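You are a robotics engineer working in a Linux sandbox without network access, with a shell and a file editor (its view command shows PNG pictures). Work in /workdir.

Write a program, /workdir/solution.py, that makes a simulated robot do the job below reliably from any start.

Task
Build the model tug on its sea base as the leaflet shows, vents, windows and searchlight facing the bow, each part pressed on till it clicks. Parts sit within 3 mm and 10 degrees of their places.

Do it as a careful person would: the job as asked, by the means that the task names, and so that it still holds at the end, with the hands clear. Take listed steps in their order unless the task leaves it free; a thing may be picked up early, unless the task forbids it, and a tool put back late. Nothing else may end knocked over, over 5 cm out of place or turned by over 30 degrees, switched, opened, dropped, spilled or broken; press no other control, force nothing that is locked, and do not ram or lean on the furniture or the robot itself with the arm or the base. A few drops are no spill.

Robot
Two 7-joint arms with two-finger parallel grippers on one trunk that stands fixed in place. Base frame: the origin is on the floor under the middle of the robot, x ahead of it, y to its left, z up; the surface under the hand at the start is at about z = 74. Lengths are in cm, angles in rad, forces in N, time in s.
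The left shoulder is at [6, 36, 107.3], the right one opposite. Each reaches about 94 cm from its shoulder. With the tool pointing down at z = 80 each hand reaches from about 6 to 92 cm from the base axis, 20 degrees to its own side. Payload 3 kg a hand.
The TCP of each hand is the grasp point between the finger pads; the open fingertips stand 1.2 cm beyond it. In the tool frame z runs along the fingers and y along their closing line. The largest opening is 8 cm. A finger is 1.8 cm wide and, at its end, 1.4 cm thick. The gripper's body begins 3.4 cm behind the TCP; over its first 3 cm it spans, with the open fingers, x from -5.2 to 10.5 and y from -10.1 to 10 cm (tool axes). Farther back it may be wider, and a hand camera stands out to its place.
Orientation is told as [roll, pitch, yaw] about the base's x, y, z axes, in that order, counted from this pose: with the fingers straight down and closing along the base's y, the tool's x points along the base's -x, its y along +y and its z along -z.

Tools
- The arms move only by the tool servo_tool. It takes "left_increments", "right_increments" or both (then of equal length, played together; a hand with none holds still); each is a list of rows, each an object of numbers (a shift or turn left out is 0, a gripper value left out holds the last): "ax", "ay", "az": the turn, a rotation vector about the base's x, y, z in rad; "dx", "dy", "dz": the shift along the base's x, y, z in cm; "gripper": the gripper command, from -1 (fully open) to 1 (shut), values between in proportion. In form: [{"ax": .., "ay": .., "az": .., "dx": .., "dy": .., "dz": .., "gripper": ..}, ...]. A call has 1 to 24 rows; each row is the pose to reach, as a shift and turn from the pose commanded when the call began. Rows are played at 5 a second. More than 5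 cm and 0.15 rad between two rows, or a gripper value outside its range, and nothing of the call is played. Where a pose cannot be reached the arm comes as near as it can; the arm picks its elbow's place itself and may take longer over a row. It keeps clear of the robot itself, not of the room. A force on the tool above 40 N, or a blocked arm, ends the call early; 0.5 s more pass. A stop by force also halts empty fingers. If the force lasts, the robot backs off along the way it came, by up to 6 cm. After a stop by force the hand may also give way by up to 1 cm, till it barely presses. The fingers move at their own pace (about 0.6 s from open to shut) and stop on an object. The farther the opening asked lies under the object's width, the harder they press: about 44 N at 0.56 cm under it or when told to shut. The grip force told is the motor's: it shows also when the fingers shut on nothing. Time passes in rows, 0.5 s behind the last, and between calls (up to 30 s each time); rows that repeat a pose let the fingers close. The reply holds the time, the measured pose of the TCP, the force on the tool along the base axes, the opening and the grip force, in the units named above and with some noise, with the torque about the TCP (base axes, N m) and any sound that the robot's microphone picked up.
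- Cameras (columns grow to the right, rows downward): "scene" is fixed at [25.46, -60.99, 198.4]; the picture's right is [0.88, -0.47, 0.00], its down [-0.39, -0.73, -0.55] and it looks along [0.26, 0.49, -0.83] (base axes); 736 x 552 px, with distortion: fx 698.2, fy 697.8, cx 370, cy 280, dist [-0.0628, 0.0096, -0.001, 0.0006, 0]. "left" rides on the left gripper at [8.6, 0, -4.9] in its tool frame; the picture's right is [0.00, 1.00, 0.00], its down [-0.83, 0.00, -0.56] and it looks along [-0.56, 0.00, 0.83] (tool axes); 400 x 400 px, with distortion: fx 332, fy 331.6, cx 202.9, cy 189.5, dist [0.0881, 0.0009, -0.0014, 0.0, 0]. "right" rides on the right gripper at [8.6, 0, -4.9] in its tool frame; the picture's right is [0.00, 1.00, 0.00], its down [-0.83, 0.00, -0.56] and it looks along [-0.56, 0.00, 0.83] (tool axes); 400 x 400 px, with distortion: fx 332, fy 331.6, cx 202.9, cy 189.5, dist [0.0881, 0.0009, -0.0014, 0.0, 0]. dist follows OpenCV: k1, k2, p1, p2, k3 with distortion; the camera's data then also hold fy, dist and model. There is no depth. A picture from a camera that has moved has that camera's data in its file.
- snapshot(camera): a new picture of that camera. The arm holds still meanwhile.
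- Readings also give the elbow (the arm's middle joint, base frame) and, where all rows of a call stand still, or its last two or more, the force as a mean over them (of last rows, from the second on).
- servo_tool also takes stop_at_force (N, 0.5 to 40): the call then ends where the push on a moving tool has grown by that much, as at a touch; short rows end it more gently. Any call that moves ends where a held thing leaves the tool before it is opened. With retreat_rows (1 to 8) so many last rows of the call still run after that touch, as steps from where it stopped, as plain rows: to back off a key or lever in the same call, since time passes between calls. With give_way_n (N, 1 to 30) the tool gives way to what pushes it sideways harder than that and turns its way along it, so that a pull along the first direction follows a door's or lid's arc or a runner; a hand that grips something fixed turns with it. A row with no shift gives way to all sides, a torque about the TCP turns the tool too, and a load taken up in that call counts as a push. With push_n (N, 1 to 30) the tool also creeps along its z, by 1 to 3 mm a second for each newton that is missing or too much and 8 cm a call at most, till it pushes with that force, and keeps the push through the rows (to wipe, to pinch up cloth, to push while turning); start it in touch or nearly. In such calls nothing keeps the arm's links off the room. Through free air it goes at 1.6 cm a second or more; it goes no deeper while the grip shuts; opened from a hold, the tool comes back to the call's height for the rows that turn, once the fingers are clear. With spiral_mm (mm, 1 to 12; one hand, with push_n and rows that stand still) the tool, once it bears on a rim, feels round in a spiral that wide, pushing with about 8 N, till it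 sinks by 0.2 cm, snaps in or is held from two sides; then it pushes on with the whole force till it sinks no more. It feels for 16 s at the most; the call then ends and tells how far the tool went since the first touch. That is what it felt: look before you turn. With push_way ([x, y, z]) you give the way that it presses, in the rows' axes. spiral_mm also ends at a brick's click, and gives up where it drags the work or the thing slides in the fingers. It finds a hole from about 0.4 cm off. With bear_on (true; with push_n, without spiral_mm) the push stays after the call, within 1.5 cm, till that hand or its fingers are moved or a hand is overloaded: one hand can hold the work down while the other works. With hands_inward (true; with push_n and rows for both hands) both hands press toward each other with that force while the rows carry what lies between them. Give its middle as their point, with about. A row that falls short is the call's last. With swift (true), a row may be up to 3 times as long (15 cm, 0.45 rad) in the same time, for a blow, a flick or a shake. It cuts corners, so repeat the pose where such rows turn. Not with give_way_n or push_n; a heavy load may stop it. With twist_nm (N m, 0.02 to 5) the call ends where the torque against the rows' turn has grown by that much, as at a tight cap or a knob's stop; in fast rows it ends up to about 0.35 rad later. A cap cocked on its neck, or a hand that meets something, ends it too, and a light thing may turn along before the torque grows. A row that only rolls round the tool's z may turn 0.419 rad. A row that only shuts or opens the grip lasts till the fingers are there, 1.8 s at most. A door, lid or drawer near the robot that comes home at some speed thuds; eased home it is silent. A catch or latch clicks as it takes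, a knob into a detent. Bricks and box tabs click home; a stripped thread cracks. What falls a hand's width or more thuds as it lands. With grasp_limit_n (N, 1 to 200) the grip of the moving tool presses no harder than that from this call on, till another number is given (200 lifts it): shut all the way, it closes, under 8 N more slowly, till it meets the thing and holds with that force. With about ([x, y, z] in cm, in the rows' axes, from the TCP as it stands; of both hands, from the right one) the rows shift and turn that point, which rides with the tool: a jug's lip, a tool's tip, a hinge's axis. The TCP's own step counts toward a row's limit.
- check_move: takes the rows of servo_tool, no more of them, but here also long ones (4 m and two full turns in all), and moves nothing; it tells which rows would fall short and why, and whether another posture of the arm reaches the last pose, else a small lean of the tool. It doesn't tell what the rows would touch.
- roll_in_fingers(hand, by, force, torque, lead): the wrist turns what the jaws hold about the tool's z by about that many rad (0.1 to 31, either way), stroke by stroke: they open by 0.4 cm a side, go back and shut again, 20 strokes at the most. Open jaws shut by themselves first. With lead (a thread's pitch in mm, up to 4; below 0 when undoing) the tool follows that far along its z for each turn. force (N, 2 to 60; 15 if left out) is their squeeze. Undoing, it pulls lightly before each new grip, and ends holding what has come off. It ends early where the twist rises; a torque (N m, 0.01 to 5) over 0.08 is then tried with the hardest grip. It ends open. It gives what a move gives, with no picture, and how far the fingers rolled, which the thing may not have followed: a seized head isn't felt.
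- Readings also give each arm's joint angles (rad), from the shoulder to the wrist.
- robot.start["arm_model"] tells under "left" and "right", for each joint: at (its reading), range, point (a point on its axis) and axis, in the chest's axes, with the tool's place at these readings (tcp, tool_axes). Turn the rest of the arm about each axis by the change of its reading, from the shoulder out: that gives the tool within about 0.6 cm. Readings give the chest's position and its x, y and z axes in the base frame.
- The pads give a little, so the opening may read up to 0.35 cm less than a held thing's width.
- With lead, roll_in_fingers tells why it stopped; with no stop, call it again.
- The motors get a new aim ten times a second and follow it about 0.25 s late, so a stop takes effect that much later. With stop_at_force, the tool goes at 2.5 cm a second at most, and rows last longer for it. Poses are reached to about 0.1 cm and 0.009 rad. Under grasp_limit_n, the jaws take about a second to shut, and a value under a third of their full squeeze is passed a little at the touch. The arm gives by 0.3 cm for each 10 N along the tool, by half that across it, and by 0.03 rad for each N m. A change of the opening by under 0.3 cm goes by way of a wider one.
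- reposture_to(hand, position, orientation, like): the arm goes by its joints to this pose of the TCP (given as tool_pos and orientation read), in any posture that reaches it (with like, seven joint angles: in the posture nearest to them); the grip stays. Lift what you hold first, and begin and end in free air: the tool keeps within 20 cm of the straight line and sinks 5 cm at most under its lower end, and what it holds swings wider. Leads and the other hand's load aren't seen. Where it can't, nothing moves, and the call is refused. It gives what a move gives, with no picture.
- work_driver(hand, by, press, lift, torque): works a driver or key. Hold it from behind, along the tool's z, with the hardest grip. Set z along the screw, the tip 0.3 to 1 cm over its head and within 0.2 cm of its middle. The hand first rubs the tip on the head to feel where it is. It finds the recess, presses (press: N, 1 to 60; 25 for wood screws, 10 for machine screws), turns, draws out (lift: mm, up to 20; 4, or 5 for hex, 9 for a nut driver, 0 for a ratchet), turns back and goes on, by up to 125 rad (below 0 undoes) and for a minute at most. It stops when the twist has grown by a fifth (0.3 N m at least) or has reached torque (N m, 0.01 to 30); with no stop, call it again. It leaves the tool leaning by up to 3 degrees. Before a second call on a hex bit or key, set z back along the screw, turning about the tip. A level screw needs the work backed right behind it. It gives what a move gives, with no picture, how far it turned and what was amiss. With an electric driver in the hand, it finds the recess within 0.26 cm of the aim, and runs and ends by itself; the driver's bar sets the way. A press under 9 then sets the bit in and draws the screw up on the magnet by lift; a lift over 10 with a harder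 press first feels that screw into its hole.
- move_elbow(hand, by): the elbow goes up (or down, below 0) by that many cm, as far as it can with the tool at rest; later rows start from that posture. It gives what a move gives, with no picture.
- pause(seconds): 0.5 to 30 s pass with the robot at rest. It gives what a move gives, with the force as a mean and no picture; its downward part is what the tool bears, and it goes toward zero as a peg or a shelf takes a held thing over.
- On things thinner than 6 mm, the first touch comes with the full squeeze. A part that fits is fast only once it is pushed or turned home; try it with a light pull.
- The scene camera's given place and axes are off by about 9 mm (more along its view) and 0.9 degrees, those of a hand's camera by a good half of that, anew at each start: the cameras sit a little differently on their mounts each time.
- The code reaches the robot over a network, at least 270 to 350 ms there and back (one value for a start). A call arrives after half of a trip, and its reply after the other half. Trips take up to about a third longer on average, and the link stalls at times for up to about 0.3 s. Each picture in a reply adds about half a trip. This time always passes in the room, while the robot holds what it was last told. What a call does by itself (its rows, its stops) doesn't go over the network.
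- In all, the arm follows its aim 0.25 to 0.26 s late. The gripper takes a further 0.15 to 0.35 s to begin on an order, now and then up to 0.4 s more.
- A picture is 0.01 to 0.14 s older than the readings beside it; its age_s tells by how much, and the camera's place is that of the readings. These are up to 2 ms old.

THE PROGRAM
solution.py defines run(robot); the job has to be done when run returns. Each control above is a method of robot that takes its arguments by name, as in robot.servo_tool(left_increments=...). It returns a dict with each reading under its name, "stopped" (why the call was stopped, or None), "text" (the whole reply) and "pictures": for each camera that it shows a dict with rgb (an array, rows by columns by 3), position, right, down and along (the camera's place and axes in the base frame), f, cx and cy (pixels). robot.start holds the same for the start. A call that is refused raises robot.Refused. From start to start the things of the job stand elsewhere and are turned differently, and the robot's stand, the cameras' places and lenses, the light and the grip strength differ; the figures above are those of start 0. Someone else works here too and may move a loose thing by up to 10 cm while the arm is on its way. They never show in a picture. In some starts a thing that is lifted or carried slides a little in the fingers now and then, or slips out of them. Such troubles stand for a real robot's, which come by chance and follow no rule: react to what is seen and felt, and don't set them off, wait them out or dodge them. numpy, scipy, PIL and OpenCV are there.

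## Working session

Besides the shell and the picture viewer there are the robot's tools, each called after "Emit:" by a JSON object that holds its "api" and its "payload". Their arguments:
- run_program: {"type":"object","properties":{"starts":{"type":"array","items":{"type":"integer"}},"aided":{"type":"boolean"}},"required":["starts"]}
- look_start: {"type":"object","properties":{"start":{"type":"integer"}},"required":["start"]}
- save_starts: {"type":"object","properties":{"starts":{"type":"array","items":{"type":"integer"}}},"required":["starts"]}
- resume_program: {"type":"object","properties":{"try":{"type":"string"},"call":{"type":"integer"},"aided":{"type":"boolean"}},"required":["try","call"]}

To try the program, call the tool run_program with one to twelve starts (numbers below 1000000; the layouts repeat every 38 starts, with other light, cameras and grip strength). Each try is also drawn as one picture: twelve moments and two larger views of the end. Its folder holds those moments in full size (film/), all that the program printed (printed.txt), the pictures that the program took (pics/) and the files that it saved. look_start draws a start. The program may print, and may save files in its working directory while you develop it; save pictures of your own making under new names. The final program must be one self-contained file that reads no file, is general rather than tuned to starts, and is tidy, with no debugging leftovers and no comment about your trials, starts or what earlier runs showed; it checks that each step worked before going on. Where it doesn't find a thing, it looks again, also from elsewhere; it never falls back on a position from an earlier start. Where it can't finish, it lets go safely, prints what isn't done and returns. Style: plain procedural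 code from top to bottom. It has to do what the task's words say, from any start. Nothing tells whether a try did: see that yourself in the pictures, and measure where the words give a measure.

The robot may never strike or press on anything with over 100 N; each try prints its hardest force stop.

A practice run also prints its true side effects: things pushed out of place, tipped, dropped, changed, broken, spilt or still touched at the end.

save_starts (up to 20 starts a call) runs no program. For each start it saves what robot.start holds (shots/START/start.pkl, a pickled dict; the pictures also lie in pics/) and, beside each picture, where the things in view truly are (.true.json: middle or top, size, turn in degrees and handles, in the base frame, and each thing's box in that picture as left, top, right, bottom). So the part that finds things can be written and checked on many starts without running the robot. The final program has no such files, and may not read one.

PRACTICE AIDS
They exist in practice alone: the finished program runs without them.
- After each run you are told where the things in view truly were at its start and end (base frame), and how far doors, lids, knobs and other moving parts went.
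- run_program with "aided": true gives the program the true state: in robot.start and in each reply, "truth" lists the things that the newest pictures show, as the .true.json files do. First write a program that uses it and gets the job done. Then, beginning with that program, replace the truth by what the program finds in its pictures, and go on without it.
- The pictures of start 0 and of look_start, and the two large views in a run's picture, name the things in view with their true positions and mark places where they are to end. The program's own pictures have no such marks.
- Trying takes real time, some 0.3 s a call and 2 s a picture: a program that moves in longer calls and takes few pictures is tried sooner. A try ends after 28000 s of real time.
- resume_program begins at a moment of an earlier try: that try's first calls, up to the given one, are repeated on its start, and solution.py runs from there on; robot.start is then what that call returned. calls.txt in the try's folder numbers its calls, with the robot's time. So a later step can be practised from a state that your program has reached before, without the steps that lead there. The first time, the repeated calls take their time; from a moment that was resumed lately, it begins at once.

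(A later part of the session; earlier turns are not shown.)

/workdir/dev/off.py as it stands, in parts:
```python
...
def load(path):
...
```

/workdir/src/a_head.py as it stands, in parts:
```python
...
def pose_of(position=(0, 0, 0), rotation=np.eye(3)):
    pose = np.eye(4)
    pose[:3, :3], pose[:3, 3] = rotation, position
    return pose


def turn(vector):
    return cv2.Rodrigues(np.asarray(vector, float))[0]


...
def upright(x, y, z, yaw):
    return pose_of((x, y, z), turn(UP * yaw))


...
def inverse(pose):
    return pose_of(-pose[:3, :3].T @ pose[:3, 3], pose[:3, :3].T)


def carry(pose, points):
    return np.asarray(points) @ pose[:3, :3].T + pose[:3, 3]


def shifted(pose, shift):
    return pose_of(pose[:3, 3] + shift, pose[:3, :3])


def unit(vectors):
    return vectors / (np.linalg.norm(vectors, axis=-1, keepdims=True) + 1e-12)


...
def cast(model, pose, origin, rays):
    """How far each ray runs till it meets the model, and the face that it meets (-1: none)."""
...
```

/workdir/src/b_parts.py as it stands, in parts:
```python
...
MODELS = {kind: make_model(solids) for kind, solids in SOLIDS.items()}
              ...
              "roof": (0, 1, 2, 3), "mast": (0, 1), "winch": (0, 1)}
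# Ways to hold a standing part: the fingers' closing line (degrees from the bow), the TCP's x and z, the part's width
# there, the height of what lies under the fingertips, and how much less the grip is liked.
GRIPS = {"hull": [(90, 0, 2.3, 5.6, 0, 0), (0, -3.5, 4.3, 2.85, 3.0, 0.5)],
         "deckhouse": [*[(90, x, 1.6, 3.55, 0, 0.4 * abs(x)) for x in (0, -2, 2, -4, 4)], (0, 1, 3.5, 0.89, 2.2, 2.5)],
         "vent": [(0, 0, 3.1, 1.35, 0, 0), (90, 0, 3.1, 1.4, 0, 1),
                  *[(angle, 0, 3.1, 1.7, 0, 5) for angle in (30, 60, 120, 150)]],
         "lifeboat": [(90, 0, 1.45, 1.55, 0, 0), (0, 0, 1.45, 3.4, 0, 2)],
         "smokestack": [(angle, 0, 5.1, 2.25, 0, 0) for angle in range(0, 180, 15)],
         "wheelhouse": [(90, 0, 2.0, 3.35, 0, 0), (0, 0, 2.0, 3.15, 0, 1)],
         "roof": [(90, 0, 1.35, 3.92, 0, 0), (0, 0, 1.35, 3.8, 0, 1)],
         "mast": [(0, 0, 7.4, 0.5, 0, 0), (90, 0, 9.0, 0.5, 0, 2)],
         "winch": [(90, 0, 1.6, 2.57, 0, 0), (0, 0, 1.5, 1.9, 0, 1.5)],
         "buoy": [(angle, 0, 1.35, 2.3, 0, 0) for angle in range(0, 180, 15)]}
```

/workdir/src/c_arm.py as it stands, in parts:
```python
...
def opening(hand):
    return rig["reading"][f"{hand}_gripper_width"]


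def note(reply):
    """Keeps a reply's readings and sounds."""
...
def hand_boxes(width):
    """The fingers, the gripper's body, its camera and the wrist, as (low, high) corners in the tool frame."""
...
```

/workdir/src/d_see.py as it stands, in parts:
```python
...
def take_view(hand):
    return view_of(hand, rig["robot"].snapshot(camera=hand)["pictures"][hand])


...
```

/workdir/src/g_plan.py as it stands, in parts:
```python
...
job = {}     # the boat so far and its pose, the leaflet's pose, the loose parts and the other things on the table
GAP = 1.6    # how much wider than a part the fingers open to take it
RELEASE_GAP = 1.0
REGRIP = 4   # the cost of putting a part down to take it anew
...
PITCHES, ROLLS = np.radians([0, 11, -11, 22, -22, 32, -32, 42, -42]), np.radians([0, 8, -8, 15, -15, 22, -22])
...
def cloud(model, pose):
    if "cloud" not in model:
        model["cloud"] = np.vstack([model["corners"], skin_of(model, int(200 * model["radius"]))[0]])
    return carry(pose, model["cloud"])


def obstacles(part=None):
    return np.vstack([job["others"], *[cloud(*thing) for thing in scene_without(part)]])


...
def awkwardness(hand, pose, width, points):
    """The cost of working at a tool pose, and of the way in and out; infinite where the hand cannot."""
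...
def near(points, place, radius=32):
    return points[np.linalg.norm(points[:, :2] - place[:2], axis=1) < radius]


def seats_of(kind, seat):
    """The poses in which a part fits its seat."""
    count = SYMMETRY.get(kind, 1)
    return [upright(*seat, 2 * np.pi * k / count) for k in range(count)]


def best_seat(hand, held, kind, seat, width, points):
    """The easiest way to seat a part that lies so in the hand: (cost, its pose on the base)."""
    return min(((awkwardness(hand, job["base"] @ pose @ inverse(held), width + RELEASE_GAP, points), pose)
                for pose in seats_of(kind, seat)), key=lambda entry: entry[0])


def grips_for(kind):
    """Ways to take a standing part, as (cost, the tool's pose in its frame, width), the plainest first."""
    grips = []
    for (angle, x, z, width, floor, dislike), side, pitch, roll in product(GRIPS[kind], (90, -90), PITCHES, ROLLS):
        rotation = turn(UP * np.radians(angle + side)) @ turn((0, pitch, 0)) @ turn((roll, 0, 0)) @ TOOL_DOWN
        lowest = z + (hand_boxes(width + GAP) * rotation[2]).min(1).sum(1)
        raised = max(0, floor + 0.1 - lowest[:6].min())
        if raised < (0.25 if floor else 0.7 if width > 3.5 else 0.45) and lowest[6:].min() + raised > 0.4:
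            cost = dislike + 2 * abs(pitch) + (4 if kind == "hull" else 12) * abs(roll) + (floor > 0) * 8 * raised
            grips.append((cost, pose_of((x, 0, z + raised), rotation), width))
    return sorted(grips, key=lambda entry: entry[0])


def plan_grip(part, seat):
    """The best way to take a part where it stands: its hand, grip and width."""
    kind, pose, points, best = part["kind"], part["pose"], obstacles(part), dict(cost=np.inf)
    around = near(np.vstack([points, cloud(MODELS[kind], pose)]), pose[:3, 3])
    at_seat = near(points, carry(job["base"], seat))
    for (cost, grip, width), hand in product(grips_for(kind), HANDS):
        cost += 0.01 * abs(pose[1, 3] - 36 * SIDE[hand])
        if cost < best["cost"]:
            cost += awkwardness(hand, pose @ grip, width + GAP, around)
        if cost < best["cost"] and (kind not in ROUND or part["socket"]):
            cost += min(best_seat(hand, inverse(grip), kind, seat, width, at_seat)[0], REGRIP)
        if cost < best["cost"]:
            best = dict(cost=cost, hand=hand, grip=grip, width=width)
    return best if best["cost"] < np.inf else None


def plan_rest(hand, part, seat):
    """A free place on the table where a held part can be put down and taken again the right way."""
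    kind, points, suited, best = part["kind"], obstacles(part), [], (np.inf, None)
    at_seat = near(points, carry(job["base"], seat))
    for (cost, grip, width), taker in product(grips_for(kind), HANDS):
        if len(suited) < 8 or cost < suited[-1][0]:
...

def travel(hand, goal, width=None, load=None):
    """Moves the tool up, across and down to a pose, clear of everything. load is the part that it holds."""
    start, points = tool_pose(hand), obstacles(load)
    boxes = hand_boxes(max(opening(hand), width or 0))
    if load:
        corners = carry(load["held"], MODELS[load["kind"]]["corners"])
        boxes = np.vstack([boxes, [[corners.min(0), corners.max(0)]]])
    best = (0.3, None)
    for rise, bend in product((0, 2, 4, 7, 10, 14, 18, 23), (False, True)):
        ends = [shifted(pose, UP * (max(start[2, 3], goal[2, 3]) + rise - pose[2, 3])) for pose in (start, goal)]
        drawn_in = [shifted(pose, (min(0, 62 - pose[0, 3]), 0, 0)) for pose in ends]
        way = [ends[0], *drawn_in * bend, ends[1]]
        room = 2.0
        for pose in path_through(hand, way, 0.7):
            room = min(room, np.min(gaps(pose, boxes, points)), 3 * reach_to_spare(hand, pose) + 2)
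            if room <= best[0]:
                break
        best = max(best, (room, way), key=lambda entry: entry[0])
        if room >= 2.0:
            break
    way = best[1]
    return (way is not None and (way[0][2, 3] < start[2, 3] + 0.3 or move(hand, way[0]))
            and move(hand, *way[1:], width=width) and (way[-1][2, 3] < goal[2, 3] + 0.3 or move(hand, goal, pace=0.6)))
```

View /workdir/view/a.png

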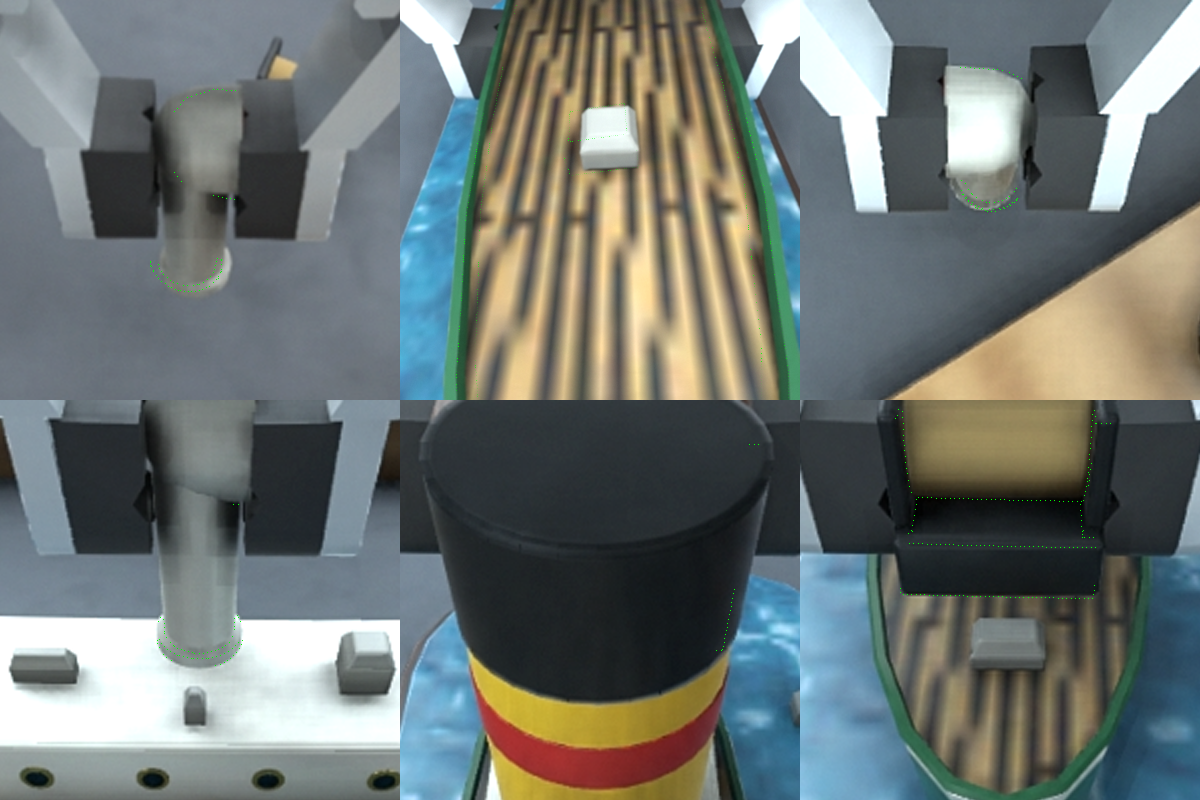

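```bash
cd /workdir && python3 - <<'EOF'
import re
p='src/b_parts.py'; s=open(p).read()
i=s.index('# Ways to hold a standing part')
s=s[:i]+'''# Ways to hold a standing part: the fingers' closing line (degrees from the bow), the TCP's x and z, the part's width
# there, and how much less the grip is liked.
ALL_ROUND = range(0, 180, 15)
GRIPS = {"hull": [(90, 0, 2.3, 5.6, 0), (90, 2.5, 2.3, 5.5, 1), (90, -3, 2.3, 5.5, 1)],
         "deckhouse": [(90, x, 1.6, 3.55, 0.4 * abs(x)) for x in (0, -2, 2, -4, 4)],
         "vent": [(angle, 0, 1.9, 1.12, 0.6 * abs(np.sin(np.radians(2 * angle)))) for angle in ALL_ROUND],
         "lifeboat": [(90, 0, 1.45, 1.55, 0), (0, 0, 1.45, 3.4, 2)],
         "smokestack": [(angle, 0, 5.1, 2.25, 0) for angle in ALL_ROUND],
         "wheelhouse": [(90, 0, 2.0, 3.35, 0), (0, 0, 2.0, 3.15, 1)],
         "roof": [(90, 0, 1.35, 3.92, 0), (0, 0, 1.35, 3.8, 1)],
         "mast": [(0, 0, 7.4, 0.5, 0), (90, 0, 9.0, 0.5, 2)],
         "winch": [(90, 0, 1.6, 2.57, 0), (0, 0, 1.5, 1.9, 1.5)],
         "buoy": [(angle, 0, 1.35, 2.3, 0) for angle in ALL_ROUND]}
# Pegs by which the long parts can be drawn along the table, given in the same way.
PEG_GRIPS = {"hull": [(0, -3.5, 4.3, 2.85, 0), (0, 4.2, 4.3, 1.03, 1), (90, -3.5, 4.3, 1.25, 0)],
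             "deckhouse": [(0, 1, 3.5, 0.89, 0), (90, 1, 3.5, 0.89, 0)]}
# Where fingertips can press on a seated part: x, z and the fingers' opening.
TOUCHES = {"hull": [(0.8, 3, 0), (-11.9, 3, 0), (-5.6, 3, 4.1)],
           "deckhouse": [(-0.7, 2.2, 0), (-5.1, 2.2, 2.2), (-5.8, 2.2, 2.2)],
           "vent": [(0.1, 3.8, 0), (-0.3, 3.8, 0)], "lifeboat": [(0, 1.33, 0)], "smokestack": [(0, 5.83, 0)],
           "wheelhouse": [(0, 3.12, 0)], "roof": [(-0.75, 0.92, 0)], "mast": [(0, 9.7, 0)], "winch": [(0, 2.05, 0)],
           "buoy": [(0, 3.77, 0)]}
# Small joints click under a light push; a harder one levers the joints below them open.
PUSH = {"hull": 10, "deckhouse": 6}
LIGHT_PUSH = 4
'''
open(p,'w').write(s)

p='src/g_plan.py'; s=open(p).read()
a=s.index('def best_seat'); b=s.index('def travel')
s=s[:a]+'''def best_seat(hand, held, kind, seat, width, points):
    """The easiest way to seat a part that lies so in the hand: (cost, its pose on the base)."""
    def cost(place):
        tool = job["base"] @ place @ inverse(held)
        eye = (tool @ rig["mount"][hand])[:3, 3]
        sight = (job["base"] @ place)[:3, 3] + 0.8 * UP - eye
        blind = cast(job["boat"], job["base"], eye, unit(sight)[None])[0][0] < np.linalg.norm(sight)
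        return awkwardness(hand, tool, width + RELEASE_GAP, points) + 1.5 * blind

    return min(((cost(place), place) for place in seats_of(kind, seat)), key=lambda entry: entry[0])


def tool_turn(yaw, pitch=0.0, roll=0.0):
    return turn(UP * yaw) @ turn((0, pitch, 0)) @ turn((roll, 0, 0)) @ TOOL_DOWN


def lowest_points(rotation, width):
    """How high the lowest points of the fingers and of the rest of the hand are over the TCP."""
    lowest = (hand_boxes(width) * rotation[2]).min(1).sum(1)
    return lowest[:6].min(), lowest[6:].min()


def grips_for(kind, table=GRIPS):
    """Ways to take a standing part, as (cost, the tool's pose in its frame, width), the plainest first."""
    grips = []
    for (angle, x, z, width, dislike), side, pitch, roll in product(table[kind], (90, -90), PITCHES, ROLLS):
        rotation = tool_turn(np.radians(angle + side), pitch, roll)
        fingers, body = z + np.array(lowest_points(rotation, width + GAP))
        raised = max(0, 0.1 + (z - 1.3) * (table is PEG_GRIPS) - fingers)
        if raised < (0.3 if table is PEG_GRIPS else 0.7 if width > 3.5 else 0.45) and body + raised > 0.4:
            cost = dislike + 2 * abs(pitch) + (4 if kind == "hull" else 12) * abs(roll)
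            grips.append((cost, pose_of((x, 0, z + raised), rotation), width))
    return sorted(grips, key=lambda entry: entry[0])


def best_grip(part, pose, grips, points, seat=None):
    """The best of some grips for a part at a pose, counting the way to its seat if one is given; or None."""
    kind, best = part["kind"], dict(cost=np.inf)
    around = near(np.vstack([points, cloud(MODELS[kind], pose)]), pose[:3, 3])
    at_seat = None if seat is None else near(points, carry(job["base"], seat))
    for (cost, grip, width), hand in product(grips, HANDS):
        cost += 0.01 * abs(pose[1, 3] - 36 * SIDE[hand])
        cost += sum(2 for other, tool in part["failed"] if other == hand and np.abs(tool - pose @ grip).max() < 0.6)
        if cost < best["cost"]:
            cost += awkwardness(hand, pose @ grip, width + GAP, around)
        if cost < best["cost"] and seat is not None:
            cost += min(best_seat(hand, inverse(grip), kind, seat, width, at_seat)[0], REGRIP)
        if cost < best["cost"]:
            best = dict(cost=cost, hand=hand, grip=grip, width=width)
    return best if best["cost"] < np.inf else None


def plan_drag(part, plan, points):
    """A pose nearby to which a part can be drawn by a grip, and where there is room to take it."""
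    model, start, grips = MODELS[part["kind"]], part["pose"], grips_for(part["kind"])[:40]
    tree, best = cKDTree(near(points, start[:3, 3])), (np.inf, None)
    room = min(1.0, tree.query(cloud(model, start))[0].min() - 0.1)
    for distance, heading, yaw in product((3, 6), np.arange(8) * np.pi / 4, (0, 0.3, -0.3)):
        way = [shifted(start @ upright(0, 0, 0, share * yaw), share * distance * turn(UP * heading)[:, 0])
               for share in (0.5, 1)]
        if all(tree.query(cloud(model, pose))[0].min() > room
               and awkwardness(plan["hand"], pose @ plan["grip"], plan["width"] + GAP, tree.data) < plan["cost"] + 1
               for pose in way):
            taking = best_grip(part, way[1], grips, points) or dict(cost=20 + way[1][0, 3])
            best = min(best, (taking["cost"] + 0.05 * distance + abs(yaw), way[1]), key=lambda entry: entry[0])
    return best[1]


def plan_rest(hand, part, seat):
    """A free place on the table where a held part can be put down and taken again the right way."""
    kind, points, suited, best = part["kind"], obstacles(part), [], (np.inf, None)
    at_seat = near(points, carry(job["base"], seat))
    for (cost, grip, width), taker in product(grips_for(kind), HANDS):
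        if len(suited) < 8 or cost < suited[-1][0]:
            cost += min(best_seat(taker, inverse(grip), kind, seat, width, at_seat)[0], 20)
            suited = sorted([*suited, (cost, taker, grip, width)], key=lambda entry: entry[0])[:8]
    places = GRID[::8, ::8][job["bare"][::8, ::8] & (GRID[::8, ::8, 0] > 47)]
    room = cKDTree(points[:, :2]).query(places)[0] - np.hypot(*MODELS[kind]["high"][:2])
    merit = np.minimum(room, 9) - 0.15 * np.linalg.norm(places - (58, 8 * SIDE[hand]), axis=1) - 100 * (room < 1.5)
    while merit.max() > -50 and best[0] > suited[0][0] + 1:
        place = places[merit.argmax()]
        around = near(points, place)
        for yaw in np.arange(12) * np.pi / 6:
            pose = upright(*place, TABLE_Z, yaw)
            cost = awkwardness(hand, pose @ inverse(part["held"]), part["width"] + RELEASE_GAP, around)
            if cost < best[0]:
                cost += min(more + awkwardness(taker, pose @ grip, width + GAP, around)
                            for more, taker, grip, width in suited)
                best = min(best, (cost, pose), key=lambda entry: entry[0])
        merit[np.linalg.norm(places - place, axis=1) < 10] = -100
    return best[1]


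def plan_touch(kind, place):
    """How to press on a seated part with the fingertips: the hand, its pose as it touches, and its opening."""
    pose, best = job["base"] @ place, (np.inf, None)
    points = near(obstacles(), pose[:3, 3])
    for pitch, (x, z, width), hand, degrees in product(PITCHES[:5], TOUCHES[kind], HANDS, range(90, 450, 30)):
        cost = 4 * abs(pitch) + 0.3 * (degrees % 90 > 0) + 0.5 * (hand != job["hand"]) + 0.1 * width
        if cost < best[0] and (width == 0 or degrees % 180 == 0):
            rotation = tool_turn(np.radians(degrees), pitch)
            tip = (-0.6 * np.sign(rotation[2, 0]) * (pitch != 0), 0.4 * (kind == "mast"), 1.2)
            tool = pose @ pose_of((x, 0, z) - rotation @ tip, rotation)
            cost += awkwardness(hand, shifted(tool, 0.7 * UP), width, points)
            best = min(best, (cost, (hand, tool, width)), key=lambda entry: entry[0])
    return best[1]


'''+s[b:]
s=s.replace("RELEASE_GAP = 1.0","RELEASE_GAP = 1.2")
open(p,'w').write(s)

p='src/d_see.py'; s=open(p).read()
s=s.replace('rig["robot"].snapshot(camera=hand)["pictures"][hand]','note(rig["robot"].snapshot(camera=hand))["pictures"][hand]')
open(p,'w').write(s)
EOF
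python3 - <<'EOF'
import pickle
D=pickle.load(open('/workdir/runs/010_start11/log.pkl','rb')); print(D['start'].keys()); print(D['start']['text'][:300])
EOF
grep -n "snapshot" runs/010_start11/calls.txt | head -2; ls runs/010_start11
```

```text
dict_keys(['stopped', 'text', 'time_s', 'left_tool_pos', 'left_orientation', 'left_wrist_force', 'left_torque', 'left_gripper_width', 'left_gripper_force', 'left_joint angles', 'left_elbow', 'right_tool_pos', 'right_orientation', 'right_wrist_force', 'right_torque', 'right_gripper_width', 'right_gripper_force', 'right_joint angles', 'right_elbow', 'chest position', 'chest axes', 'truth', 'pictures', 'arm_model'])
time_s: 0.0
left_tool_pos: [47.37, 24.63, 108.02]
left_orientation: [0.0, 0.0, 0.0]
left_wrist_force: [0.4, -0.1, 0.2]
left_torque: [0.01, 0.02, 0.01]
left_gripper_width: 8.01
left_gripper_force: 0.0
left_joint angles: [0.113, -0.368, 0.145, 2.431, 0.059, 1.077, 0.222]
left_elbow: [2.12, 35.22, 139.
3:3 6.2 s snapshot
5:5 9.5 s snapshot
calls.txt
film
film.png
log.pkl
pics
printed.txt
solution.py
trace.txt
```

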